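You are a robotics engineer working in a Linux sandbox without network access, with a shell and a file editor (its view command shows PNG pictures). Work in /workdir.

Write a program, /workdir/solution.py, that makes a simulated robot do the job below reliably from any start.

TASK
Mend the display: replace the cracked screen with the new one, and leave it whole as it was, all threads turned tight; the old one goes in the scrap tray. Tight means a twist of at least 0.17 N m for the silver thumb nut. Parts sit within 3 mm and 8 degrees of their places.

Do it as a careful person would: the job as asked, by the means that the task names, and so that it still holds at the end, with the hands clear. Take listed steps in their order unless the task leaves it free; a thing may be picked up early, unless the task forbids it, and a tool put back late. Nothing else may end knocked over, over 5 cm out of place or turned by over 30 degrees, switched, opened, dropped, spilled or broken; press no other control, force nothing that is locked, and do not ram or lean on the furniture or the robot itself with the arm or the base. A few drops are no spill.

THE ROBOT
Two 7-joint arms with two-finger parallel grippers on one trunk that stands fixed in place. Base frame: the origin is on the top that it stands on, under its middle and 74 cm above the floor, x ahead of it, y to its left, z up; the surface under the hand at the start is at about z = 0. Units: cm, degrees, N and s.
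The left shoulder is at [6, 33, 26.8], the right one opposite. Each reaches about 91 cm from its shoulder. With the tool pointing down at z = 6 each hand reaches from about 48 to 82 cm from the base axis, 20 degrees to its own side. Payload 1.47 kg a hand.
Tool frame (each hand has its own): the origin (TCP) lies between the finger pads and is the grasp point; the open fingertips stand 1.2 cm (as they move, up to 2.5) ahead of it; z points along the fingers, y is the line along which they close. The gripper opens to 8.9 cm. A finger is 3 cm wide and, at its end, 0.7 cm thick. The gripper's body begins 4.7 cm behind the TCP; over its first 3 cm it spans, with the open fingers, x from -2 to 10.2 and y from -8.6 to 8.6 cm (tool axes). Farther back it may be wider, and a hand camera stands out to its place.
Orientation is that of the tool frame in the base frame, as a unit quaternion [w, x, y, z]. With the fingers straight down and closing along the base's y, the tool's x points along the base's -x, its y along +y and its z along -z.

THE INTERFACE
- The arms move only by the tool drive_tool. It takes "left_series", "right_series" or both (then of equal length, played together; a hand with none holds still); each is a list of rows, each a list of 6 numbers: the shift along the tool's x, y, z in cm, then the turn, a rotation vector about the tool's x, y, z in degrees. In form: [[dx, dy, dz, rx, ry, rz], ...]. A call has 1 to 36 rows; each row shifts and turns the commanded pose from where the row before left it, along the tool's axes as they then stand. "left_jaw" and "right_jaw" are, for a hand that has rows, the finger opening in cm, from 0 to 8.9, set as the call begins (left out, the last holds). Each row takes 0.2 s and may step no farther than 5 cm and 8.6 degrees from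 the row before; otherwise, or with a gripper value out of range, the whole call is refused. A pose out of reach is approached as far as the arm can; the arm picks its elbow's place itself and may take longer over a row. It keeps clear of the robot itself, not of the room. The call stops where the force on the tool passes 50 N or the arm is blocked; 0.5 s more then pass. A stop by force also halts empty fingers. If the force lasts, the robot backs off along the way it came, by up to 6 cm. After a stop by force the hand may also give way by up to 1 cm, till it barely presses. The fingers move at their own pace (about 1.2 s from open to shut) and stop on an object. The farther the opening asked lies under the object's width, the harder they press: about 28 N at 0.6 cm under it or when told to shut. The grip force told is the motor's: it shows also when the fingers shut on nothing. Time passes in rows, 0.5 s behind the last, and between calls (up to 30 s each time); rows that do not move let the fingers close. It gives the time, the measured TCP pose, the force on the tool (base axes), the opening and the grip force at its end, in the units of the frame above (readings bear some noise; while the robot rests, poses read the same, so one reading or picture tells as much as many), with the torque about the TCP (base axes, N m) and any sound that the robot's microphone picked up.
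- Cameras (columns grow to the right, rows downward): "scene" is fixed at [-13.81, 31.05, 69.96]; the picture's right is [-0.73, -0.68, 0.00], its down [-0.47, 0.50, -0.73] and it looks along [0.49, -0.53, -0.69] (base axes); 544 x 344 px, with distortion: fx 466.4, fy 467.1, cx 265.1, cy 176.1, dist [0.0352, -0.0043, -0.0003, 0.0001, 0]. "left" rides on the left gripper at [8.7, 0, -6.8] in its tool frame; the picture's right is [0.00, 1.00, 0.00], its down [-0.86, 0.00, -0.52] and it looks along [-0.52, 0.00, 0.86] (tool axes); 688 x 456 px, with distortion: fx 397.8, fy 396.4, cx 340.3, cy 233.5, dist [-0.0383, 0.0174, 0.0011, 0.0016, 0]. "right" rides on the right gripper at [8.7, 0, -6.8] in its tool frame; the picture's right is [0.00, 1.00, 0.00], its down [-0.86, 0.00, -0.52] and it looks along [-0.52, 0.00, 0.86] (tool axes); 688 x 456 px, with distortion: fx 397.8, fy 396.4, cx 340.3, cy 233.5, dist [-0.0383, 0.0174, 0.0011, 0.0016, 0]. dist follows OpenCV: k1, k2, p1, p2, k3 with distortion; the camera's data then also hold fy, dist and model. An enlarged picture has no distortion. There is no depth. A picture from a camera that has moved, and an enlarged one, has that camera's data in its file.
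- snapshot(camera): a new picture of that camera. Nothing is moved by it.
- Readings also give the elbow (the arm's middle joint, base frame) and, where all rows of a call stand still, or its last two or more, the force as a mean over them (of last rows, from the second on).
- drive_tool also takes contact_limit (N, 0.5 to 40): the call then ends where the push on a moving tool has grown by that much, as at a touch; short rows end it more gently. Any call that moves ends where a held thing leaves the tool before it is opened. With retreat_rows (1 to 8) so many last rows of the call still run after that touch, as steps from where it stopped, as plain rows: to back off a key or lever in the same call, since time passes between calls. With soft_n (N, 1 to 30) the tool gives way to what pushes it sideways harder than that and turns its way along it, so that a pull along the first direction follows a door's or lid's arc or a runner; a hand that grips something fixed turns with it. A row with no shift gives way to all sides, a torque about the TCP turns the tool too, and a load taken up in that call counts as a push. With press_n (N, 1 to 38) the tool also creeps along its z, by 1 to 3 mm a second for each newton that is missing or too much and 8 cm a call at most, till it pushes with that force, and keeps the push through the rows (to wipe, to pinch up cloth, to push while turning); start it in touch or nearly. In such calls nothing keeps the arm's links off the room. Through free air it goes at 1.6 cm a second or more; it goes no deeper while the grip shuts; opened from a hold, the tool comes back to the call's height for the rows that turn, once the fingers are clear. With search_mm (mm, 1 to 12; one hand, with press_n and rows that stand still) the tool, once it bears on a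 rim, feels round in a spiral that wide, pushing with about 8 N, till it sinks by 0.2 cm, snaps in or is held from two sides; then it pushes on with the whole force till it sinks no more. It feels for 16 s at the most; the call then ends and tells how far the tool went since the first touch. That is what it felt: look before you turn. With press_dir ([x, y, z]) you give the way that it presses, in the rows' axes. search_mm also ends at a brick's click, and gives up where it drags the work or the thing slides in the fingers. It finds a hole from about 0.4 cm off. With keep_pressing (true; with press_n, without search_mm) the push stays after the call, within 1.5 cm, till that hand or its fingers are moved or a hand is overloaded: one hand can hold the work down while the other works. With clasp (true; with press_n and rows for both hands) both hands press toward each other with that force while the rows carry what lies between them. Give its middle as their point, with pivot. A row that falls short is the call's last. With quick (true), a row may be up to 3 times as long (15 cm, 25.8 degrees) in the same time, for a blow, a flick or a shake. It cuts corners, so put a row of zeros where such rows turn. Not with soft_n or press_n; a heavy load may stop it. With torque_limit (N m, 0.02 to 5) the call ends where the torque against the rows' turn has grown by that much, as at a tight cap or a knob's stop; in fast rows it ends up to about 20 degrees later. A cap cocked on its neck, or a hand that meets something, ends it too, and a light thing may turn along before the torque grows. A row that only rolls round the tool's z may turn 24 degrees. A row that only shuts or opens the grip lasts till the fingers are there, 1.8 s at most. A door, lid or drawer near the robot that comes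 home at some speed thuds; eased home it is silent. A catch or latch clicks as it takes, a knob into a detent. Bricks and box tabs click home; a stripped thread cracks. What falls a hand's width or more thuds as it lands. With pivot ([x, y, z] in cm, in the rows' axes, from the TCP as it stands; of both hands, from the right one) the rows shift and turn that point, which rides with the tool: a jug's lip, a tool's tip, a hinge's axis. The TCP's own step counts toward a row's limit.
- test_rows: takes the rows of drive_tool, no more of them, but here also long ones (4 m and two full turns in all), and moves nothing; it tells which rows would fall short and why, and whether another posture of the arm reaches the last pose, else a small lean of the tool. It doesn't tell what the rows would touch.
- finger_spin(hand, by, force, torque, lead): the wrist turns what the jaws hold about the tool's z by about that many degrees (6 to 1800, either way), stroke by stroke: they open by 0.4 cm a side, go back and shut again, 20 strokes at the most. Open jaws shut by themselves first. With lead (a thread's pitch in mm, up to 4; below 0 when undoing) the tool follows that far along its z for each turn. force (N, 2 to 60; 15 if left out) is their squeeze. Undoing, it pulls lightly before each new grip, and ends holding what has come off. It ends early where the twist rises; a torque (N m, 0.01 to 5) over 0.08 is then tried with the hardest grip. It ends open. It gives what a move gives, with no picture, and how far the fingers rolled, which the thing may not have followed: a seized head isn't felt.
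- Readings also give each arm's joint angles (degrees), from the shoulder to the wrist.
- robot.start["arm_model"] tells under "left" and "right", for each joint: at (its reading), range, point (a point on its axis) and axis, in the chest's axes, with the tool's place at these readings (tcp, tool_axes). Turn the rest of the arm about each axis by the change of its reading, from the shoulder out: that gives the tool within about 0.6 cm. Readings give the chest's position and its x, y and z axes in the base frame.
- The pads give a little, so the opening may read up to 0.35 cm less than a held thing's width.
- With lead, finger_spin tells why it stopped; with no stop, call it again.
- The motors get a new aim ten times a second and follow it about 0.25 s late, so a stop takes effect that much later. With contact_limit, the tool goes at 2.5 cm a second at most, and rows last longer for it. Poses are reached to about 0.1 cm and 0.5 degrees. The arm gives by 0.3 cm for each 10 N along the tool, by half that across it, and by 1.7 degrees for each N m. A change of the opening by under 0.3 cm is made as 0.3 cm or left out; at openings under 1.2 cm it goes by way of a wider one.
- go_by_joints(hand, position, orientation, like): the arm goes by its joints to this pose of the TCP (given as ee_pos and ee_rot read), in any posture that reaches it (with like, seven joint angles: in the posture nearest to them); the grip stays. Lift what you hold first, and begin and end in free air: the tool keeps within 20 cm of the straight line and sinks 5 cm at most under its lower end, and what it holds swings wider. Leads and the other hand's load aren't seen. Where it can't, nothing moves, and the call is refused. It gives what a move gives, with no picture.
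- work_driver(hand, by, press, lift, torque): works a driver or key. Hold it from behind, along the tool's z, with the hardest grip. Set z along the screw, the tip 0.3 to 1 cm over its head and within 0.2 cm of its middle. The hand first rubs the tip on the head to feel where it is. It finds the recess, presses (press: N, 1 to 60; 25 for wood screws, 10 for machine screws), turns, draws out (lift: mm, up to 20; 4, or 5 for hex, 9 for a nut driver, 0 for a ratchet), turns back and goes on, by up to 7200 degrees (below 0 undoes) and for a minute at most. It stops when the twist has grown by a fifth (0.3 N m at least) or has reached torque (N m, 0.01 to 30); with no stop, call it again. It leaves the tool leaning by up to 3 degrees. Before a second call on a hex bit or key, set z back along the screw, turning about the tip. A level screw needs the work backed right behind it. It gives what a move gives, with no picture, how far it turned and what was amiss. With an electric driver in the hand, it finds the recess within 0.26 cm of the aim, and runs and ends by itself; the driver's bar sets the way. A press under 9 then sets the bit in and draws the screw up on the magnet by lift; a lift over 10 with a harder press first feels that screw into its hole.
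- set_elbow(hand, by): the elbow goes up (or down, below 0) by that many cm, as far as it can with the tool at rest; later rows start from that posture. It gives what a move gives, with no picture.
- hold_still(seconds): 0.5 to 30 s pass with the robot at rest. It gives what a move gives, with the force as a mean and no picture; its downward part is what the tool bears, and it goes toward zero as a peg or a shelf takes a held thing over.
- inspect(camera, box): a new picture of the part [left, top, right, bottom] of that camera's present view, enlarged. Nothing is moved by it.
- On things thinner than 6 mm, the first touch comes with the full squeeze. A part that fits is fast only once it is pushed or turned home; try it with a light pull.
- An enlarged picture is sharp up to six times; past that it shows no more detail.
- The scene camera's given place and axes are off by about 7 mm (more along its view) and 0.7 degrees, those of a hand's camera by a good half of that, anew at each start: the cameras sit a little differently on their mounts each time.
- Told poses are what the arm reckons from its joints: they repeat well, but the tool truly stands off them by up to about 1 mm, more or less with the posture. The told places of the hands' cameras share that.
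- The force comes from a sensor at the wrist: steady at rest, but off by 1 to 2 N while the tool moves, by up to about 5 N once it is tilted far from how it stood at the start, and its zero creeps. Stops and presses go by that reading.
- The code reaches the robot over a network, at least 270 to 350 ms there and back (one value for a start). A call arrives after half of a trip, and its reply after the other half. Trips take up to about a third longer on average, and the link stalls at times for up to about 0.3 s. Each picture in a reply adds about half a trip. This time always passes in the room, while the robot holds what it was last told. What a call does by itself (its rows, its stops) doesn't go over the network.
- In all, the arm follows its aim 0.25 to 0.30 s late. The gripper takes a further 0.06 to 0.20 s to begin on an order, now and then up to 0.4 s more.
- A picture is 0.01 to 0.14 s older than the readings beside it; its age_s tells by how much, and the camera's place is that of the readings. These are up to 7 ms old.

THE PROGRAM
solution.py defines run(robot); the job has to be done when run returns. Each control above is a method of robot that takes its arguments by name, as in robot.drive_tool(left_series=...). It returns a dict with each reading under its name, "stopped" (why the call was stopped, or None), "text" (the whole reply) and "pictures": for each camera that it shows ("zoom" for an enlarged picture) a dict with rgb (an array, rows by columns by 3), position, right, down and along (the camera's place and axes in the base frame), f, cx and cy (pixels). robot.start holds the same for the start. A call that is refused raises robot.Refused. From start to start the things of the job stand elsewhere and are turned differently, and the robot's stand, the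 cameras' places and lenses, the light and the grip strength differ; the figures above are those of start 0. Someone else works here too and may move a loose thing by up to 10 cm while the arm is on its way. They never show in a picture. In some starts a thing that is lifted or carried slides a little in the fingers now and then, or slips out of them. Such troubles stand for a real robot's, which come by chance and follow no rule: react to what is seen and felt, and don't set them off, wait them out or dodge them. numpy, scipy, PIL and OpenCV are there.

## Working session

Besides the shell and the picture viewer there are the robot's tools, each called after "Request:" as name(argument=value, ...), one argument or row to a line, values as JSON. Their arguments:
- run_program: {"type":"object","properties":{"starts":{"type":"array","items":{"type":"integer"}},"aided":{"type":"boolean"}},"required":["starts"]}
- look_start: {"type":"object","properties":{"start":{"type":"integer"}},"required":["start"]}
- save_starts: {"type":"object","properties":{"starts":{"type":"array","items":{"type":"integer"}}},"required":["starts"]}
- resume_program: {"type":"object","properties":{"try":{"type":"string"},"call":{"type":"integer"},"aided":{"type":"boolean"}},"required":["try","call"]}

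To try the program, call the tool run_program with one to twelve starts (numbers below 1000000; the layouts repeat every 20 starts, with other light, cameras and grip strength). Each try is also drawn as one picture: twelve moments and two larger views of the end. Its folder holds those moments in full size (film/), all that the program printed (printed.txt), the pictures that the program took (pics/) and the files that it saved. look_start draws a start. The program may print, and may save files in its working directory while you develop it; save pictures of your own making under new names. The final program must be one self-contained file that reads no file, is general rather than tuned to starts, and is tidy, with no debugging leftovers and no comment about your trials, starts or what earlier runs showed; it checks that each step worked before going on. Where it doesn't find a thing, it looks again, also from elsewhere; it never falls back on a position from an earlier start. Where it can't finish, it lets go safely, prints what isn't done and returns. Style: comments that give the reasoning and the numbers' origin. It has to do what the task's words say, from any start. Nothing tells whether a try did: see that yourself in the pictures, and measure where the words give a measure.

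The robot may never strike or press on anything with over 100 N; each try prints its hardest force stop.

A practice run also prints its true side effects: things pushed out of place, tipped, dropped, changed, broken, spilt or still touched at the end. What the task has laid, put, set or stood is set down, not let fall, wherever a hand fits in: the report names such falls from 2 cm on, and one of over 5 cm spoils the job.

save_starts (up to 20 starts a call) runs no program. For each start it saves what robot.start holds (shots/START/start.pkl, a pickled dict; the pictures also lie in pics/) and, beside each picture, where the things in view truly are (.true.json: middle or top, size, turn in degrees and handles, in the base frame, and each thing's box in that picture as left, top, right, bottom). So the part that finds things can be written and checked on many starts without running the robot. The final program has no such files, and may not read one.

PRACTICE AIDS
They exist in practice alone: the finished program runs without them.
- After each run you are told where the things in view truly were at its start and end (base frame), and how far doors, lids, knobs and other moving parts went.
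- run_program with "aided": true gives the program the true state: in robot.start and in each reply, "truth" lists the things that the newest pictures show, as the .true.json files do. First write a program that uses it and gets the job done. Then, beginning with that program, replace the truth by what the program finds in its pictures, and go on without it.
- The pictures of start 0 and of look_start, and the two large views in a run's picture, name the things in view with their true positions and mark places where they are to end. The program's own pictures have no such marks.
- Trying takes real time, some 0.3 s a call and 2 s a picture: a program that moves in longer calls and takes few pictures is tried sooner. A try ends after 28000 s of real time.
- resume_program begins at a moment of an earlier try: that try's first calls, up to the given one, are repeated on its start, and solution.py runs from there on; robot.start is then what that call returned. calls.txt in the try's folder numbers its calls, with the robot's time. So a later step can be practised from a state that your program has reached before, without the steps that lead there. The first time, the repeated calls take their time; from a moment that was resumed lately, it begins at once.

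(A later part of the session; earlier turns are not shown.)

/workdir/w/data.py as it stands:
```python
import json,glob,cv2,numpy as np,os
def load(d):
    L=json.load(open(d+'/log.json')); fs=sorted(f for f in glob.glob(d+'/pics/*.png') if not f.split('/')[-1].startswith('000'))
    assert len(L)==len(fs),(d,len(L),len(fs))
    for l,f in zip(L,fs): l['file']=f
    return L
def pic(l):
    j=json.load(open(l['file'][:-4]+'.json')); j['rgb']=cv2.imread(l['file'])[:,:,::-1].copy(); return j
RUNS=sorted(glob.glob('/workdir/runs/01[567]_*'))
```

```bash
cd /workdir/w && cat p4_job.py | head -420
```

```text
# ---------------------------------------------------------------- the bench

HOVER = 12.0        # TCP height for looking and for empty travel: the tips clear the nuts by 4 cm
CLEARANCE = 1.3     # under a carried thing; a longer slide in the fingers would end in a drop anyway
SLACK = 0.4         # between each open finger and what it is about to take
SQUEEZE = 1.05      # closing by this much under a thing's width gives the full grip
RAIL_TOP, TRAY_FLOOR = 1.2, 0.4
PITCH, TURNS = 0.1, 6    # the studs' thread, and how often a nut turns between its start and its seat
TIGHT = 0.27             # N m; 0.17 is asked, the reading wavers by 0.02 and the thread bears 0.4


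class Part:
    """A loose thing: where it was last seen, and its height in the finished display."""

    def __init__(self, name, shape, pose, seat, stud=0.0):
        self.name, self.shape, self.pose = name, shape, pose
        self.seat = [stud, 0, seat]
        self.length, self.width, self.height = shape.size
        self.in_hand = None     # its place and axes in the tool's frame while it is held

    def corners(self, pose=None):
        signs = np.array([(x, y, z) for x in (-0.5, 0.5) for y in (-0.5, 0.5) for z in (0, 1)])
        return to_base(self.pose if pose is None else pose, signs * self.shape.size)

    def held_pose(self, place, axes):
        return pose_of(place + axes @ self.in_hand[0], axes @ self.in_hand[1])

    def note_grip(self, arm, pose):
        """Keeps where it sits in the hand. The jaws centre and square it across themselves."""
        place, axes = arm.measured()
        turn = axes.T @ frame(pose)
        side = np.array([0, np.sign(turn[1, 1]), 0])
        up = turn[:, 2] * [1, 0, 1] / np.hypot(turn[0, 2], turn[2, 2])
        self.in_hand = (axes.T @ (pose[:3] - place)) * [1, 0, 1], np.c_[np.cross(side, up), side, up]

    def tool_for(self, pose):
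        """The tool's place and axes that bring it, as it is held, to this pose."""
        axes = frame(pose) @ self.in_hand[1].T
        return pose[:3] - axes @ self.in_hand[0], axes


class Relief:
    """The heights of what is known to stand on the table, on a 1 mm grid of 2 m by 2 m."""

    def __init__(self):
        self.grid = np.zeros((2000, 2000), np.float32)

    @staticmethod
    def cells(points):
        return np.clip(np.int32(np.round(np.asarray(points)[..., :2] * 10 + 1000)), 0, 1999)

    def add(self, pose, xs, ys, top):
        """A box in the pose's axes, with its top at that height in them."""
        points = to_base(pose, [(x, y, top) for x in np.arange(xs[0], xs[1] + 0.03, 0.06)
                                for y in np.arange(ys[0], ys[1] + 0.03, 0.06)])
        np.maximum.at(self.grid, tuple(self.cells(points).T), points[:, 2])

    def add_part(self, part, pose):
        self.add(pose, (-part.length / 2, part.length / 2), (-part.width / 2, part.width / 2), part.height)

    def under(self, points):
        cells = self.cells(points)
        return self.grid[cells[..., 0], cells[..., 1]]

    def gap(self, points):
        """How far the lowest of these points is above what lies under it."""
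        return (points[..., 2] - self.under(points)).min(-1)


def lattice(xs, ys, z, step=0.3):
    """Points that cover a rectangle, edges included."""
    along = [np.linspace(low, high, int(np.ceil((high - low) / step)) + 1) for low, high in (xs, ys)]
    return np.stack(np.meshgrid(*along, [z]), -1).reshape(-1, 3)


def underside(part, margin=0.0, step=0.3):
    x, y = part.length / 2 + margin, part.width / 2 + margin
    return lattice((-x, x), (-y, y), 0, step)


def hand_points(width):
    """The lowest points of a hand about a thing of this width, open or shut, in the tool's frame."""
    tip = fingertip(width)
    finger = np.vstack([lattice((-1.5, 1.5), (width / 2 + 0.15, width / 2 + SLACK + 0.75), tip, 0.2),
                        lattice((-1.5, 1.5), (width / 2 + 0.15, width / 2 + SLACK + 1.4), tip - 2.0)])
    return np.vstack([finger, finger * [1, -1, 1], lattice((-2, 10.2), (-8.6, 8.6), -4.7, 1.0)])


# ---------------------------------------------------------------- the job

class Job:
    def __init__(self, robot):
        self.left, self.right = Arm(robot, "left", swivel=0), Arm(robot, "right", swivel=20)
        self.parts = []
        self.undone = ["take off the nuts, the bezel and the window", "put the cracked screen in the scrap tray",
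                       "fit the new screen, the window and the bezel", "put on the nuts and tighten them"]

    def do(self):
        self.survey()
        for part in (*self.nuts, self.bezel, self.window):
            self.persist(self.lay, self.left, part, self.parking[part])
        self.undone.pop(0)
        self.scrap()
        self.undone.pop(0)
        for part in (self.new, self.window, self.bezel):
            self.persist(self.fit, self.left, part)
        self.undone.pop(0)
        for nut in self.nuts:
            self.persist(self.screw_on, self.left, nut)
        for nut in self.nuts:
            self.persist(self.tighten, self.left, nut)
        self.inspect()
        self.undone.pop(0)

    def persist(self, step, arm, part, *more):
        """Tries a step until it works. Each attempt begins by looking where the part is now."""
        for _ in range(6):
            try:
                return step(arm, part, *more)
            except Trouble as trouble:
                print(f"{part.name}: {trouble}; trying again")
                self.let_go(arm, part)
        raise GiveUp(f"no attempt with the {part.name} worked")

    # ------------------------------------------------------------ getting to know the bench

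    def park_right(self):
        """Folds the right arm up high, where it leaves the whole bench to the left one."""
        self.right.rise(16)
        self.right.swing([0, -22, 0, 78, 0, 100, self.right.read("joint angles")[6]])

    def survey(self):
        arm = self.left
        self.park_right()
        # The leaflet stands 26.5 high, so the hand turns round above that.
        arm.rise(35)
        arm.move([30, arm.place[1], 35], down(90))
        views, found = [], {}
        for place in ([38, -14, 33], [38, 0, 35], [36, -26, 31], [48, -10, 36]):
            arm.hover(place, down(180))
            views.append(arm.look())
            arm.lens.learn_table(views[0])
            middle = flat(place[0] - 10, place[1], 0, 90)
            self.display, match = locate(views[-1:], CLOSED, middle, [25, 18, 0, 90, 0, 0])
            if match >= CLOSED.sure - 0.2:    # the camera's mount is not yet known
                break
        else:
            raise GiveUp("the display was not found")
        self.lookout = arm.place, arm.axes
        self.display = self.calibrate(arm, CLOSED, self.display)
        self.jig = self.display
        self.overview = views[-1]
        self.rack = self.find_fixture(RACK, "rack", flat(*self.display[:2], 0, 0), [20, 28, 0, 90, 0, 0])
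        self.tray = self.find_fixture(TRAY, "scrap tray", flat(*self.display[:2], 0, 180), [20, 28, 0, 90, 0, 0])

        def stacked(name, shape, seat, stud=0.0):
            return Part(name, shape, shifted(self.display, [stud, 0, seat]), seat, stud)

        self.nuts = [stacked("first nut", NUT, 4.2, -STUD_X), stacked("second nut", NUT, 4.2, STUD_X)]
        self.bezel, self.window = stacked("bezel", BEZEL, 3.4), stacked("window", WINDOW, 3.0)
        self.old = stacked("cracked screen", SCREEN, 2.2)
        on_rack = shifted(self.rack, [0, 0, RAIL_TOP, 90])
        self.new = Part("new screen", SCREEN, on_rack, 2.2)
        self.parts = [*self.nuts, self.bezel, self.window, self.old, self.new]
        self.new.pose, match = locate([self.overview], SCREEN, on_rack, [2, 9, 0, 180, 0, 0])
        if match < SCREEN.sure:
            self.new.pose = on_rack
            self.seek(arm, self.new)
        self.plan_places()

    def calibrate(self, arm, shape, pose):
        """Learns the error of the camera's mount, and with it the thing's true pose, from views
        at several heights and headings: only the right mount makes them all agree."""
        marks = np.array([[x, 0, shape.size[2]] for x in (-STUD_X, STUD_X)])
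        for _ in range(3):
            views, seen = [], []
            for height, yaw in ((16, 180), (13, 135), (13, 60), (19, 90), (11, 90)):
                try:
                    arm.hover([*pose[:2], height], down(yaw))
                except Trouble:
                    continue
                view = arm.look()
                found, match = locate([view], shape, pose, [2, 2, 1.2, 5, 0, 0])
                if match >= shape.sure:
                    views.append(view)
                    seen.append(view.project(to_base(found, marks)))
            if len(views) < 3:
                continue

            def miss(x):
                points = to_base(shifted(pose, [x[6], x[7], 0, x[8]]), marks)
                # The mount is off by about 0.4 cm and 0.4 degrees.
                return np.r_[np.ravel([view.project(points, x[:6]) for view in views]) - np.ravel(seen), x[:6] / 0.4]

            x = least_squares(miss, np.zeros(9), loss="soft_l1").x
            arm.lens.error = x[:6]
            pose, share = refine(views, shape, shifted(pose, [x[6], x[7], 0, x[8]]), [0.5, 0.5, 0, 2, 0, 0], arm.lens)
            if share >= 0.7:
                return pose
        raise GiveUp(f"the views of the {arm.hand} camera do not agree")

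    def find_fixture(self, shape, name, guess, spread):
        """Finds the rack or the tray in the overview, or failing that from either side of it."""
        view = self.overview
        for aside in (12, -12, None):
            pose, match = locate([view], shape, guess, spread)
            if match >= shape.sure:
                return pose
            if aside:
                self.left.hover(self.lookout[0] + [0, aside, 0], self.lookout[1])
                view = self.left.look()
        raise GiveUp(f"the {name} was not found")

    def relief(self, without=None, studs=True):
        relief = Relief()
        relief.add(self.jig, (-8.15, 8.15), (-4.45, 4.45), 0.6)
        relief.add(self.jig, (-7.2, 7.2), (-3.6, 3.6), 1.4)
        relief.add(self.display, (-6.6, 6.6), (-3, 3), 2.2)
        for x in (-STUD_X, STUD_X) * studs:
            relief.add(self.display, (x - 0.3, x + 0.3), (-0.3, 0.3), STUD_TOP)
        relief.add(self.rack, (-10, 10), (-5, 5), 0.3)
        relief.add(self.tray, (-9.5, 9.5), (-6, 6), TRAY_FLOOR)
        for side in (-1, 1):
            relief.add(self.rack, (-10, 10), sorted((3.2 * side, 4 * side)), RAIL_TOP)
            relief.add(self.tray, (-9.5, 9.5), sorted((5.5 * side, 6 * side)), 2.2)
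            relief.add(self.tray, sorted((9 * side, 9.5 * side)), (-6, 6), 2.2)
        for part in self.parts:
            if part is not without:
                relief.add_part(part, part.pose)
        return relief

    def plan_places(self):
        """Chooses where each part waits and how the cracked screen gets to the tray."""
        # The rack has room for three plates with 1.5 cm for a finger between them.
        away = -1 if to_own(self.rack, self.new.pose[:3])[0] > 3 else 1
        self.parking = {part: shifted(self.rack, [away * x, 0, RAIL_TOP, 90])
                        for part, x in ((self.window, 0.5), (self.bezel, 7.9))}
        # Inside the tray's walls, screen and open fingers have 2 cm to spare along it and 1 cm across.
        spots = [shifted(self.tray, [x, y, TRAY_FLOOR]) for y in (0, -0.9, 0.9) for x in (0, -1.8, 1.8)]
        spots = [(arm, spot) for arm in (self.left, self.right) for spot in spots if self.in_reach(arm, spot)]
        if not spots:
            raise GiveUp("neither arm reaches the tray")
        self.scrap_arm, self.scrap_spot = spots[0]
        relief = self.relief()
        # Other places lie beside the display, on the side away from the robot and off the plates' way.
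        if self.scrap_arm is self.right:
            self.parking[self.old] = self.bare_spot(self.old, relief, [-6.5, -9.5], self.left, self.right)
        for nut in self.nuts:
            self.parking[nut] = self.bare_spot(nut, relief, [nut.seat[0], -8], self.left)

    @staticmethod
    def in_reach(arm, pose):
        return all(arm.reaches(np.array([*pose[:2], z]), down(pose[3])) for z in (3, HOVER))

    def bare_spot(self, part, relief, wish, *arms):
        """Takes the pose nearest to wish (along and across the display) where the overview shows
        bare table for the part and for the fingers beside it."""
        room = lattice((-part.length / 2 - 1, part.length / 2 + 1), (-part.width / 2 - 1.8, part.width / 2 + 1.8), 0)
        table = self.overview.maps(3)[View.BINS + TABLE]
        for offset in sorted(lattice((-12, 12), (-12, 12), 0, 0.5), key=np.linalg.norm):
            pose = shifted(self.display, offset + [*wish, 0])
            points = to_base(pose, room)
            if (not relief.under(points).any() and View.sample(table, self.overview.project(points)).min() > 0.5
                    and all(self.in_reach(arm, pose) for arm in arms)):
                relief.add_part(part, pose)
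                return pose
        raise GiveUp(f"there is no room to put the {part.name} down")

    # ------------------------------------------------------------ finding parts

    def heading(self, part):
        """The hand's yaw over a part. It has room to turn between 0 and 180 degrees."""
        return self.display[3] if part.shape is NUT else 100 + wrap(part.pose[3] - 100, 180)

    def on_studs(self, part):
        off = to_own(self.display, part.pose[:3]) - part.seat
        square = part.shape is NUT or abs(wrap(part.pose[3] - self.display[3], 180)) < 3
        return np.hypot(off[0], off[1]) < 0.4 and square

    def recognise(self, arm, part, play=None):
        """Looks whether the part is still where it was, within play, and notes its exact pose."""
        play = play or (0.3 if self.on_studs(part) else 1.0)
        spread = [play, play, 0, 0 if part.shape is NUT else 7 * play, 0, 0]
        pose, match = locate([arm.look()], part.shape, part.pose, spread)
        if match >= part.shape.sure:
            part.pose = pose
        return match >= part.shape.sure

    def find(self, arm, part):
        """Ends with the open hand above the part and the part's pose freshly measured."""
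        for _ in range(3):
            arm.hover([*part.pose[:2], HOVER], down(self.heading(part)), part.width + 2 * SLACK)
            if self.recognise(arm, part):
                return
            self.seek(arm, part)
        raise GiveUp(f"the {part.name} could not be made out")

    def seek(self, arm, part):
        """Looks for a part that has been moved or has fallen."""
        relief = self.relief(without=part, studs=False)
        below = underside(part, step=1.0)
        twins = [other.pose for other in self.parts if other is not part and other.shape is part.shape]

        def allowed(poses):
            gap = relief.gap(below @ frame(poses).transpose(0, 2, 1) + poses[:, None, :3])
            ok = np.abs(gap) < 0.4
            for twin in twins:
                ok &= np.linalg.norm(poses[:, :3] - twin[:3], axis=1) > 1.2
            return ok

        for yaw in (90, 135, 180):
            arm.hover([*part.pose[:2], 20], down(yaw), 8.9)
            guess = flat(*part.pose[:2], 2.0, 90)
            pose, match = locate([arm.look()], part.shape, guess, [12, 12, 2.3, 0 if part.shape is NUT else 180, 0, 0], allowed)
            if match >= part.shape.sure:
                part.pose = pose
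                return
        raise GiveUp(f"the {part.name} was not found")

    def find_studs(self, arm):
        """Measures the studs anew: the case has 1 mm of play in its jig and a hole has as little."""
        for _ in range(2):
            arm.hover([*self.display[:2], HOVER], down(self.display[3]), 7)
            pose, match = locate([arm.look()], STUDS, self.display, [0.25, 0.25, 0, 2, 0, 0])
            if match >= STUDS.sure:
                self.display = pose
                return

    # ------------------------------------------------------------ taking, carrying and setting down

    def plan_grip(self, part, deepest):
        """The tool pose of the deepest grip that leaves the hand 1 mm clear of all around.
        Depth counts from the part's underside; a deep grip outlasts a slide in the fingers."""
        relief, hand = self.relief(without=part), hand_points(part.width)
        axes = down(self.heading(part))
        for depth in np.arange(deepest, 0.25 - part.height, -0.05):
            place = to_base(part.pose, [0, 0, fingertip(part.width) - depth])
            if relief.gap(place + hand @ axes.T) >= 0.1:
                return place, axes
        raise Trouble("there is no room for the fingers")

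    def take(self, arm, part, deepest):
        self.find(arm, part)
        if part.shape is NUT and self.on_studs(part):
            return self.unscrew(arm, part)
        place, axes = self.plan_grip(part, deepest)
        arm.move(place - 2 * axes[:, 2], axes)
        if not self.recognise(arm, part):
            raise Trouble("it has been moved")
        place, axes = self.plan_grip(part, deepest)
        arm.move(place - 2 * axes[:, 2], axes)
        if arm.move(place, step=0.5, contact_limit=6):
            raise Trouble("the fingers met something")
        arm.grip(part.width - SQUEEZE)
        if abs(arm.opening() - part.width) > 0.25:
            raise Trouble("the fingers did not close on it")
        self.recognise(arm, part, 0.3)
        part.note_grip(arm, part.pose)

    def carry(self, arm, part, goal):
        """Lifts the part and brings it over goal, no higher than the way needs: should it slip,
        it falls the least. It passes the studs lengthwise, so that it would not roll off them."""
        relief, below = self.relief(without=part), underside(part, margin=1.0)
        start = part.held_pose(arm.place, arm.axes)
        stops = [start, goal]
        for here, there in ((start, goal), (goal, start)):
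            along = to_own(self.display, there[:3])[0]
            if part.shape is not NUT and apart(here, self.display) < 1 and abs(along) > 13:
                stops.insert(1, shifted(flat(*self.display[:3], here[3]), [13 * np.sign(to_own(here, there[:3])[0])]))
        tools = [part.tool_for(flat(*stop[:2], 0, stop[3])) for stop in stops]
        way = tools[:1] + [pose for a, b in zip(tools, tools[1:]) for pose in line(a, b, 2.0)]
        need = np.array([relief.under(to_base(part.held_pose(*pose), below)).max() + CLEARANCE for pose in way])
        need[0] = max(need[0], start[2] + CLEARANCE)
        # Each height holds for a row before and after it, since rows cut corners; slopes are 1.5 cm a row.
        rows_off = np.abs(np.arange(len(way))[:, None] - np.arange(len(way)))
        heights = (need - 1.5 * np.maximum(rows_off - 1, 0)).max(1)
        way = [(place + height * UP, axes) for (place, axes), height in zip(way, heights)]
        arm.move(*way[0], step=0.5)
        arm.follow(way[1:])
        self.check_grip(arm, part)
        place, axes = part.tool_for(goal)
        arm.move([*place[:2], arm.place[2]], axes)

    def check_grip(self, arm, part):
        """Sees whether the part has slid in the fingers: down, as mostly, or else in any way."""
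        if arm.opening() < part.width - 0.4:
            raise Trouble("it is no longer in the fingers")
        view, guess = arm.look(), shifted(part.held_pose(*arm.measured()), [0, 0, -0.6])
        for spread in ([0, 0.1, 0.75, 0, 0, 0], [1.2, 0.1, 0.9, 0, 10, 0]):
            pose, match = locate([view], part.shape, guess, spread)
            if match >= part.shape.sure:
                return part.note_grip(arm, pose)

    def lower(self, arm, part, goal, step):
        """Lowers the part to goal or to a touch, and gives how far above goal it has stayed."""
        place, _ = part.tool_for(goal)
        arm.move([*arm.place[:2], place[2] - 0.25], step=step, contact_limit=2.5)
        return arm.place[2] - place[2]

    def let_go(self, arm, part):
        """Opens the hand and lifts it clear. A part that is still held is first set down."""
        if part.in_hand is not None:
            try:
                if abs(arm.opening() - part.width) < 0.4:
                    arm.move([*arm.place[:2], fingertip(part.width)], step=0.2, contact_limit=2.5)
            except Trouble:
                pass
        self.release(arm, part)

    def release(self, arm, part):
        if part.in_hand is not None:
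            part.pose, part.in_hand = part.held_pose(*arm.measured()), None
        arm.grip(part.width + 2 * SLACK)
        arm.rise(HOVER)

    def lay(self, arm, part, goal):
        """Moves a part to a resting place and sees that it lies there."""
        # The fingertips may reach as far below the part as they can at its goal.
```

```bash
cd /workdir/w && cat p4_job.py | tail -n +421; cat p9_debug.py
```

```text
        relief, hand = self.relief(without=part), hand_points(part.width)
        deepest = relief.gap(goal[:3] + fingertip(part.width) * UP + hand @ down(goal[3]).T) - 0.15
        self.take(arm, part, deepest)
        # Either way round will do, so the hand keeps to its range of headings.
        goal = shifted(goal, [0, 0, 0, 180 * (part.in_hand[1][1, 1] < 0)])
        self.carry(arm, part, goal)
        if self.lower(arm, part, goal, 0.12) > 0.4:
            raise Trouble("it met something on the way down")
        self.release(arm, part)
        part.pose = flat(*part.pose[:2], goal[2], part.pose[3])
        if not self.recognise(arm, part):
            raise Trouble("it does not lie where it was put")

    def scrap(self):
        """Takes the cracked screen to the tray, by way of the right hand where the left can't reach."""
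        self.left.hover([*self.display[:2], HOVER], down(self.display[3]))
        view = self.left.look()
        ways = [locate([view], SCREEN, shifted(self.display, [*self.old.seat, turn]), [0.3, 0.3, 0, 2, 0, 0])
                for turn in (0, 180)]
        self.slot_turned = ways[1][1] > ways[0][1]
        self.old.pose = ways[int(self.slot_turned)][0]
        if self.scrap_arm is self.left:
            return self.persist(self.lay, self.left, self.old, self.scrap_spot)
        self.persist(self.lay, self.left, self.old, self.parking[self.old])
        self.left.hover([30, 15, 35], down(90))
        place = np.array([*self.old.pose[:2], 28])
        self.right.swing(self.right.joints_for(place, down(90)), place, down(90))
        self.right.lens.learn_table(self.right.look())
        self.old.pose = self.calibrate(self.right, SCREEN, self.old.pose)
        self.persist(self.lay, self.right, self.old, self.scrap_spot)
        self.park_right()

    # ------------------------------------------------------------ studs and nuts

    def over_studs(self, arm, part, seat, leeway):
        """Fetches a part and lowers it over the studs to the height seat, feeling for the holes if it catches."""
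        self.find_studs(arm)
        goal = shifted(self.display, [part.seat[0], 0, seat])
        # The fingers end above the case's rim, or for a nut above the bezel.
        self.take(arm, part, seat - 0.15 - (self.nuts[0].seat[2] if part.shape is NUT else self.new.seat[2]))
        # The new screen's slot has to meet the plug as the cracked one's did; the rest fits either way round.
        goal[3] += 180 * (self.slot_turned if part is self.new else part.in_hand[1][1, 1] < 0)
        self.carry(arm, part, goal)
        step = 0.06 if part.shape is NUT else 0.15
        for _ in range(2):
            if self.lower(arm, part, goal, step) < leeway:
                return
            arm.drive([STILL] * 3, press_n=4, search_mm=3)
        if self.lower(arm, part, goal, step) >= leeway:
            raise Trouble("it does not go over the studs")

    def fit(self, arm, part):
        self.over_studs(arm, part, part.seat[2], 0.25)
        self.release(arm, part)
        part.pose = flat(*part.pose[:2], part.seat[2], part.pose[3])
        if not self.recognise(arm, part):
            raise Trouble("it does not lie flat in its seat")

    def begin_strokes(self, arm, nut, way):
        """Puts the open fingers round a nut on its stud, rolled back for the longest stroke that way.
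        A stroke is a multiple of 30 degrees, so that each new grip meets two of the twelve flats."""
        arm.move([*nut.pose[:2], nut.pose[2] + 0.35 + fingertip(nut.width)], jaw=NUT_OPEN)
        back, on = arm.free_roll()
        arm.spin(back if way > 0 else on)
        return (on - back) // 30 * 30

    def unscrew(self, arm, nut):
        """Turns a nut off its thread and ends holding it."""
        stroke = self.begin_strokes(arm, nut, -1)
        height, empty = arm.place[2], arm.weight()
        rise = PITCH * stroke / 360
        for _ in range(int((TURNS + 3) * 360 / stroke)):
            arm.spin(-stroke, -rise, nut.width - SQUEEZE)
            height += rise
            nut.pose[2] = min(nut.pose[2] + rise, nut.seat[2] + PITCH * TURNS + 0.04)
            if nut.pose[2] > nut.seat[2] + PITCH * (TURNS + 0.3):
                # A nut that still holds lifts the display with it, which weighs 3 N.
                before = arm.place
                arm.move(before + 0.25 * UP)
                if arm.weight() - empty < 1.7:
                    break
                arm.move(before)
            arm.spin(stroke, arm.place[2] - height, NUT_OPEN)
        else:
            raise GiveUp(f"the {nut.name} does not come off")
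        arm.move(arm.place + 0.5 * UP)
        nut.pose = flat(*nut.pose[:2], nut.pose[2] + 0.75, pose_of(arm.place, arm.axes @ FLIP)[3])
        nut.note_grip(arm, nut.pose)
        arm.spin(wrap(nut.pose[3] - 90))

    def screw_on(self, arm, nut):
        """Sets a nut on its stud and runs it down until it meets the bezel."""
        self.over_studs(arm, nut, nut.seat[2] + PITCH * TURNS, 0.15)
        nut.pose, nut.in_hand = shifted(self.display, [nut.seat[0], 0, nut.seat[2] + PITCH * TURNS]), None
        arm.grip(NUT_OPEN)
        stroke = self.begin_strokes(arm, nut, 1)
        height, sink = arm.place[2], PITCH * stroke / 360
        lowest = height - PITCH * TURNS
        for _ in range(int((TURNS + 3) * 360 / stroke)):
            if arm.spin(stroke, sink, nut.width - SQUEEZE, torque_limit=0.12):
                break
            height = max(height - sink, lowest)
            arm.spin(-stroke, arm.place[2] - height, NUT_OPEN)
        arm.grip(NUT_OPEN)
        arm.spin(wrap(pose_of(arm.place, arm.axes @ FLIP)[3] - 90))
        arm.rise(HOVER)
        pose, match = locate([arm.look()], NUT, shifted(self.display, nut.seat), [0.3, 0.3, 0.8, 0, 0, 0])
        if match < NUT.sure or pose[2] > nut.seat[2] + 0.3:
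            raise Trouble("it has not run down its thread")
        nut.pose = shifted(self.display, nut.seat)

    def tighten(self, arm, nut):
        """Turns a seated nut on in small steps, each of about 0.02 N m, until the wrist feels it tight."""
        self.find(arm, nut)
        for _ in range(3):
            arm.move([*nut.pose[:2], nut.pose[2] + 0.35 + fingertip(nut.width)], down(135))
            idle = arm.read("wrist_torque")[2]
            arm.grip(0)
            for _ in range(26):
                arm.spin(3)
                if arm.read("wrist_torque")[2] - idle >= TIGHT:
                    return self.release(arm, nut)
            arm.grip(NUT_OPEN)
        raise Trouble("it does not get tight")

    def inspect(self):
        """Withdraws the hand and sees the display whole and the cracked screen in the tray."""
        self.left.hover(*self.lookout, jaw=8.9)
        view = self.left.look()
        for shape, pose, name in ((CLOSED, self.display, "display"), (SCREEN, self.old.pose, self.old.name)):
            if locate([view], shape, pose, [0.5, 0.5, 0, 3, 0, 0])[1] < shape.sure:
                print(f"The {name} does not look as it should in the last picture.")


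NUT_OPEN = 3.4


def run(robot):
    job = Job(robot)
    try:
        job.do()
        print("The display is mended.")
    except (GiveUp, Trouble, robot.Refused) as reason:
        print(f"Stopped: {reason}. Not done: {'; '.join(job.undone)}.")


# ======== development hook
import json, time, pickle, sys, traceback
np.set_printoptions(precision=2, suppress=True, linewidth=200)
LOG = []; CALLS = [0]; NOW = [0.0]; TRUTH = [None]; JOB = [None]
_look, _locate, _run = Arm.look, locate, run
NAMES = {id(v): k for k, v in globals().items() if isinstance(v, Shape)}
def look(self):
    v = _look(self); p, a = self.measured(); v.number = len(LOG)
    LOG.append(dict(tag=sys._getframe(1).f_code.co_name + '<' + sys._getframe(2).f_code.co_name, hand=self.hand, t=NOW[0], p=p.tolist(), q=self.read('ee_rot').tolist(), w=self.opening(), truth=TRUTH[0], found=[], error=self.lens.error.tolist(), call=CALLS[0]))
    return v
Arm.look = look
def locate(views, shape, guess, spread, *a, **k):
    t = time.time(); pose, q = _locate(views, shape, guess, spread, *a, **k); t = time.time() - t
    n = getattr(views[-1], 'number', -1); name = NAMES.get(id(shape), '?')
    print('    #%d %s %s %s q%.2f%s%s' % (n, sys._getframe(1).f_code.co_name, name, pose, q, ' LOW' * int(q < shape.sure), ' %.0fs' % t if t > 2 else ''))
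    if n >= 0: LOG[n]['found'].append((name, pose.tolist(), float(q)))
    return pose, q
def _trace(cls, name, show=lambda self, r: ''):
    f = getattr(cls, name)
    def g(self, *a, **k):
        r = f(self, *a, **k); print('  t%.0f c%d %s %s %s' % (NOW[0], CALLS[0], name, ' '.join(x.name for x in a if isinstance(x, Part)), show(self, r))); return r
    setattr(cls, name, g)
for _n in ('lay', 'fit', 'screw_on', 'unscrew', 'survey'): _trace(Job, _n)
_trace(Job, 'tighten', lambda s, r: ' '.join('%.0f' % (100 * x) for x in TQ[-16:]))
_trace(Job, 'lower', lambda s, r: '%.2f' % r); _trace(Job, 'calibrate', lambda s, r: '%s %s %s' % (r, s.left.lens.error, s.right.lens.error))
_trace(Job, 'plan_places', lambda s, r: '%s %s %s' % (s.scrap_arm.hand, s.scrap_spot[:4], [to_own(s.display, p[:3]) for p in s.parking.values()]))
_trace(Part, 'note_grip', lambda s, r: '%s %s' % (s.name, s.in_hand[0]))
TQ = []
class Spy:
    def __init__(s, r): s._r = r; s.start = r.start; s.Refused = r.Refused
    def __getattr__(s, n):
        def f(**k):
            CALLS[0] += 1
            try: r = getattr(s._r, n)(**k)
            except s.Refused as e: print('    REFUSED', n, e); raise
            NOW[0] = r.get('t', NOW[0])
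            if n == 'snapshot': TRUTH[0] = r.get('truth')
            if n == 'drive_tool':
                if k.get('left_series', [[0] * 6])[0][5] == 3: TQ.append(r['left_wrist_torque'][2])
                ex = [l for l in r['text'].split('\n') if not l.startswith(('left_', 'right_', 'chest', 't:', 'right joints allow', 'left joints allow')) and 'changed by as much' not in l]
                if ex: print('    !! t%.0f c%d' % (NOW[0], CALLS[0]), ' '.join(ex)[:230])
            return r
        return f
_init = Job.__init__
def init(self, robot): _init(self, robot); JOB[0] = self
Job.__init__ = init
def run(robot):
    t = time.time()
    try: _run(Spy(robot))
    except Exception: traceback.print_exc(file=sys.stdout)
    j = JOB[0]
    json.dump(dict(log=LOG, lens={a.hand: [a.lens.error.tolist(), None if a.lens.table_tone is None else a.lens.table_tone.tolist(), float(a.lens.table_level or 0)] for a in (j.left, j.right)}), open('log2.json', 'w'))
    print('real %.0f robot %.0f' % (time.time() - t, NOW[0])); print(' ' * 3100 + '.')
```

```bash
cd /workdir && ls runs | tail -5; ls runs/020_start0; cut -c1-200 runs/020_start0/printed.txt | head -130; cat w/dev.py
```

```text
019_start18
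019_start2
019_start7
020_start0
020_start8
calls.txt
film
film.png
log2.json
pics
printed.txt
solution.py
    #0 survey CLOSED [ 27.52 -13.81   0.    90.08   0.     0.  ] q0.93 4s
    #1 calibrate CLOSED [ 28.18 -13.81   0.8   90.12   0.     0.  ] q0.98
    #2 calibrate CLOSED [ 28.25 -14.01   0.85  90.26   0.     0.  ] q0.97
    #3 calibrate CLOSED [ 27.94 -14.25   0.86  89.97   0.     0.  ] q0.98
    #4 calibrate CLOSED [ 28.12 -14.16   0.91  90.13   0.     0.  ] q1.00
    #5 calibrate CLOSED [ 28.13 -14.25   0.89  90.18   0.     0.  ] q0.92
  t33 c19 calibrate  [ 27.96 -13.95   0.    90.19   0.     0.  ] [ 0.16 -0.06  0.82  0.56 -0.02 -0.05] [0. 0. 0. 0. 0. 0.]
    #0 find_fixture RACK [31.81  5.47  0.    0.21  0.    0.  ] q0.80 3s
    #0 find_fixture TRAY [ 31.47 -33.97   0.   180.2    0.     0.  ] q0.65 3s
    #0 survey SCREEN [25.46  5.46  1.2  93.11  0.    0.  ] q0.95
  t33 c19 plan_places  left [ 29.67 -33.08   0.4  180.2 ] [array([19.41, -4.41,  1.2 ]), array([ 19.42, -11.81,   1.2 ]), array([-5.6, -8. ,  0. ]), array([ 5.6, -8. ,  0. ])]
  t33 c19 survey  
    #6 recognise NUT [ 27.96 -19.54   4.2   90.19   0.     0.  ] q1.00
  t122 c47 note_grip  first nut [-0.04  0.    3.1 ]
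  t124 c48 unscrew first nut 
    #7 check_grip NUT [ 35.88 -19.52   4.1   90.16   0.06  -0.16] q1.00
  t128 c51 note_grip  first nut [-0.04  0.    2.93]
  t139 c54 lower first nut 0.11
    #8 recognise NUT [ 35.86 -19.54   0.    90.16   0.     0.  ] q1.00
  t142 c57 lay first nut 
    #9 recognise NUT [27.98 -8.35  4.2  90.19  0.    0.  ] q1.00
  t222 c84 note_grip  second nut [-0.   -0.    3.09]
  t224 c85 unscrew second nut 
    #10 check_grip NUT [35.9  -8.42  4.1  90.16  0.11  0.  ] q1.00
  t228 c88 note_grip  second nut [-0.    0.    2.94]
  t239 c91 lower second nut 0.12
    #11 recognise NUT [35.82 -8.32  0.   90.16  0.    0.  ] q1.00
  t242 c94 lay second nut 
    #12 recognise BEZEL [ 27.95 -13.95   3.4   90.58   0.     0.  ] q0.89
    #13 recognise BEZEL [ 27.96 -13.94   3.4   90.66   0.     0.  ] q0.89
    #14 recognise BEZEL [ 27.85 -13.94   3.4   90.51   0.     0.  ] q0.80
  t251 c102 note_grip  bezel [-0.03  0.    1.45]
    #15 check_grip BEZEL [39.63  5.42  2.51 90.16 -0.08  0.24] q0.78
  t258 c105 note_grip  bezel [-0.03  0.    1.38]
  t265 c108 lower bezel 0.07
    #16 recognise BEZEL [39.58  5.42  1.2  90.05  0.    0.  ] q0.85
  t268 c111 lay bezel 
    #17 recognise WINDOW [ 27.95 -13.95   3.    90.45   0.     0.  ] q0.67
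    #18 recognise WINDOW [ 27.9  -13.97   3.    90.35   0.     0.  ] q0.72
    #19 recognise WINDOW [ 27.54 -13.94   3.    90.3    0.     0.  ] q0.71
  t278 c119 note_grip  window [0.07 0.   1.65]
    #20 check_grip WINDOW [32.18  5.54  3.18 90.16 -0.    0.24] q0.80
  t284 c122 note_grip  window [0.07 0.   1.76]
  t292 c125 lower window -0.12
    #21 recognise WINDOW [32.2   5.6   1.2  90.09  0.    0.  ] q0.86
  t295 c128 lay window 
    #22 scrap SCREEN [ 27.86 -13.93   2.2   90.19   0.     0.  ] q0.96
    #22 scrap SCREEN [ 27.85 -13.93   2.2  270.12   0.     0.  ] q0.70 LOW
    #23 recognise SCREEN [ 27.84 -13.92   2.2   90.14   0.     0.  ] q0.98
    #24 recognise SCREEN [ 27.87 -13.93   2.2   90.2    0.     0.  ] q0.94
    #25 recognise SCREEN [ 27.85 -13.94   2.2   90.17   0.     0.  ] q0.86
  t309 c139 note_grip  cracked screen [-0.03  0.    2.49]
    #26 check_grip SCREEN [  29.6   -33.14    3.58 -179.89    0.11    0.  ] q0.91
  t318 c142 note_grip  cracked screen [-0.03  0.    2.45]
  t327 c145 lower cracked screen 0.08
    #27 recognise SCREEN [  29.55  -33.11    0.4  -179.83    0.      0.  ] q0.93
  t331 c148 lay cracked screen 
    #28 find_studs STUDS [ 27.89 -13.89   0.    90.3    0.     0.  ] q0.85
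    #29 recognise SCREEN [24.96  5.58  1.2  91.97  0.    0.  ] q0.95
    #30 recognise SCREEN [24.96  5.55  1.2  91.97  0.    0.  ] q0.92
    #31 recognise SCREEN [24.86  5.51  1.2  92.38  0.    0.  ] q0.89
  t346 c158 note_grip  new screen [0.08 0.   2.45]
    #32 check_grip SCREEN [ 27.8  -13.96   6.48  90.16   0.09   0.  ] q0.73 LOW
    #32 check_grip SCREEN [ 27.8  -13.91   6.37  90.16   0.38   0.  ] q0.85
  t351 c161 note_grip  new screen [0.04 0.   2.43]
  t357 c164 lower new screen 2.92
    !! t364 c165 the left tool went since the first touch: [0.12, 0.0, -2.84] stopped in row 3 (left hand): it sank and bears again, or is held from two sides; the commanded pose is now the measured o
  t368 c168 lower new screen 0.06
    #33 recognise SCREEN [ 27.84 -13.94   2.2   90.58   0.     0.  ] q0.98
  t371 c171 fit new screen 
    #34 find_studs STUDS [ 27.91 -13.91   0.    90.32   0.     0.  ] q0.96
    #35 recognise WINDOW [32.18  5.57  1.2  90.1   0.    0.  ] q0.85
    #36 recognise WINDOW [32.22  5.61  1.2  90.18  0.    0.  ] q0.81
    #37 recognise WINDOW [32.13  5.6   1.2  90.59  0.    0.  ] q0.78
  t385 c182 note_grip  window [0.05 0.   1.65]
    #38 check_grip WINDOW [ 27.85 -13.98   5.07  90.4   -0.08  -0.08] q0.61
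  t390 c185 note_grip  window [0.06 0.   3.01]
  t396 c187 lower window -0.25
    #39 recognise WINDOW [ 27.94 -13.95   3.    90.25   0.     0.  ] q0.68
  t399 c190 fit window 
    #40 find_studs STUDS [ 27.93 -13.91   0.    90.29   0.     0.  ] q0.92
    #41 recognise BEZEL [39.84  5.39  1.2  90.13  0.    0.  ] q0.89
    #42 recognise BEZEL [39.84  5.37  1.2  90.06  0.    0.  ] q0.84
    #43 recognise BEZEL [39.73  5.37  1.2  90.43  0.    0.  ] q0.85
  t414 c202 note_grip  bezel [0.05 0.   1.46]
    #44 check_grip BEZEL [ 27.82 -13.97   6.46  90.16   0.    -0.16] q0.81
  t420 c205 note_grip  bezel [0.05 0.   1.38]
  t428 c208 lower bezel 0.10
    #45 recognise BEZEL [ 27.82 -13.97   3.4   90.39   0.     0.  ] q0.89
  t431 c211 fit bezel 
    #46 find_studs STUDS [ 27.91 -13.87   0.    90.34   0.     0.  ] q0.92
    #47 recognise NUT [ 35.87 -19.51   0.    90.16   0.     0.  ] q1.00
    #48 recognise NUT [ 35.89 -19.5    0.    90.16   0.     0.  ] q1.00
    #49 recognise NUT [ 35.84 -19.51   0.    90.16   0.     0.  ] q1.00
  t443 c221 note_grip  first nut [0.01 0.   2.71]
    #50 check_grip NUT [ 27.89 -19.39   6.37  90.32   0.    -0.16] q1.00
  t448 c224 note_grip  first nut [0.01 0.   2.75]
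  t458 c227 lower first nut -0.03
    !! t524 c247 stopped in row 13 (left hand): the torque grew by the amount asked; the commanded pose is now the measured one
    #51 screw_on NUT [ 27.93 -19.55   4.25  90.34   0.     0.  ] q1.00
  t530 c252 screw_on first nut 
    #52 find_studs STUDS [ 27.92 -13.89   0.    90.16   0.     0.  ] q0.96
    #53 recognise NUT [35.81 -8.31  0.   90.16  0.    0.  ] q1.00
    #54 recognise NUT [35.81 -8.33  0.   90.16  0.    0.  ] q1.00
    #55 recognise NUT [35.67 -8.32  0.   90.16  0.    0.  ] q1.00
  t543 c263 note_grip  second nut [-0.   0.   2.7]
    #56 check_grip NUT [27.81 -8.29  6.43 90.32 -0.08 -0.08] q1.00
  t548 c266 note_grip  second nut [-0.   0.   2.7]
  t558 c269 lower second nut 0.02
    !! t624 c289 stopped in row 13 (left hand): the torque grew by the amount asked; the commanded pose is now the measured one
    #57 screw_on NUT [27.9  -8.32  4.23 90.16  0.    0.  ] q1.00
  t630 c294 screw_on second nut 
    #58 recognise NUT [ 27.96 -19.5    4.2   90.34   0.     0.  ] q1.00
  t652 c312 tighten first nut -1 3 13 16 14 18 18 23 24 27 30
    #59 recognise NUT [28.01 -8.39  4.2  90.16  0.    0.  ] q1.00
  t673 c329 tighten second nut 18 23 24 27 30 6 11 10 13 18 18 22 23 25 28 30
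    #60 inspect CLOSED [ 27.92 -14.03   0.    90.     0.     0.  ] q0.96
    #60 inspect SCREEN [  29.6   -32.98    0.4  -179.92    0.      0.  ] q0.95
The display is mended.
real 454 robot 677
                                                                                                                                                                                                        
import sys,time; sys.path.insert(0,'/workdir/w')
from data import *
exec(open('/workdir/w/p1_core.py').read()); exec(open('/workdir/w/p2_shapes.py').read())
np.set_printoptions(precision=2,suppress=True,linewidth=200)
def mkview(l,lens):
    q=l['q']; return View(pic(l),np.array(l['p']),Rotation.from_quat(q[1:]+q[:1]).as_matrix(),l['w'],lens)
def truth(l,name,near=None):
    c=[t for t in l['truth'] if name in t['name'] and 'centre' in t]
    if near is not None: c.sort(key=lambda t:apart(t['centre'],near))
    if not c: return None
    t=c[0]; h={'nut':1.5,'window':.4,'case':4.6}.get(name,.8)
    return np.array([*t['centre'][:2],t['centre'][2]-h/2,t['yaw']+180,t.get('tilt',0),0])
def draw(view,things,scale=1,crop=None):
    im=np.ascontiguousarray(view.rgb[:,:,::-1].clip(0,255).astype(np.uint8))
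    im=cv2.resize(im,None,fx=scale,fy=scale,interpolation=cv2.INTER_CUBIC)
    cs,_=cv2.findContours(view.clear.copy(),cv2.RETR_LIST,cv2.CHAIN_APPROX_SIMPLE)
    cv2.drawContours(im,[np.int32(c*scale) for c in cs],-1,(255,0,255),1)
    for shape,pose in things:
        pts,seen,across,w=view.match(shape,pose,2); at=view.project(to_base(pose,pts))
        ok=(w>0)&(np.abs(((at-seen)*across).sum(1))<1.2)
        for p,o in zip(at,ok): cv2.circle(im,tuple(np.int32(np.round(((p+.5)*scale-.5)*16))),16,(0,255,0) if o else (0,0,255),-1,cv2.LINE_AA,4)
    if crop: im=im[crop[1]*scale:crop[3]*scale,crop[0]*scale:crop[2]*scale]
    return im
def sheet(ims,cols,name='a',w=None):
    if w: ims=[cv2.resize(i,(w,w*i.shape[0]//i.shape[1]),interpolation=cv2.INTER_AREA) for i in ims]
    ims=list(ims)
    while len(ims)%cols: ims.append(ims[0]*0)
    cv2.imwrite('/workdir/w/%s.png'%name,np.vstack([np.hstack(ims[i:i+cols]) for i in range(0,len(ims),cols)]))
def rect(view,pose,z,hx,hy,s=60):
    xs=np.arange(-hx*s,hx*s+1)/s; ys=-np.arange(-hy*s,hy*s+1)/s
    g=np.stack([*np.meshgrid(xs,ys),np.full((len(ys),len(xs)),z)],-1)
    im=np.ascontiguousarray(view.sample(view.rgb,view.project(to_base(pose,g)))[:,:,::-1].clip(0,255).astype(np.uint8))
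    for x in range(-int(hx),int(hx)+1):
        for y in range(-int(hy),int(hy)+1):
            cv2.drawMarker(im,(int((x+hx)*s),int((hy-y)*s)),(0,255,255) if x and y else (0,0,255),cv2.MARKER_CROSS,5,1)
    return im
import pickle
def setup(d):
    L=load(d); lens=Lens(); e,p,lens.table_tone,lens.table_level=pickle.load(open('/workdir/w/cal.pkl','rb'))[d]; lens.error=e
    return L,lens,p
def tag(L,t,k=0): 
    c=[l for l in L if l['tag']==t and l['hand']=='left']; return c[k] if len(c)>k else None
def gam(im,g=.6): return (255*(im/255.)**g).astype(np.uint8)
```

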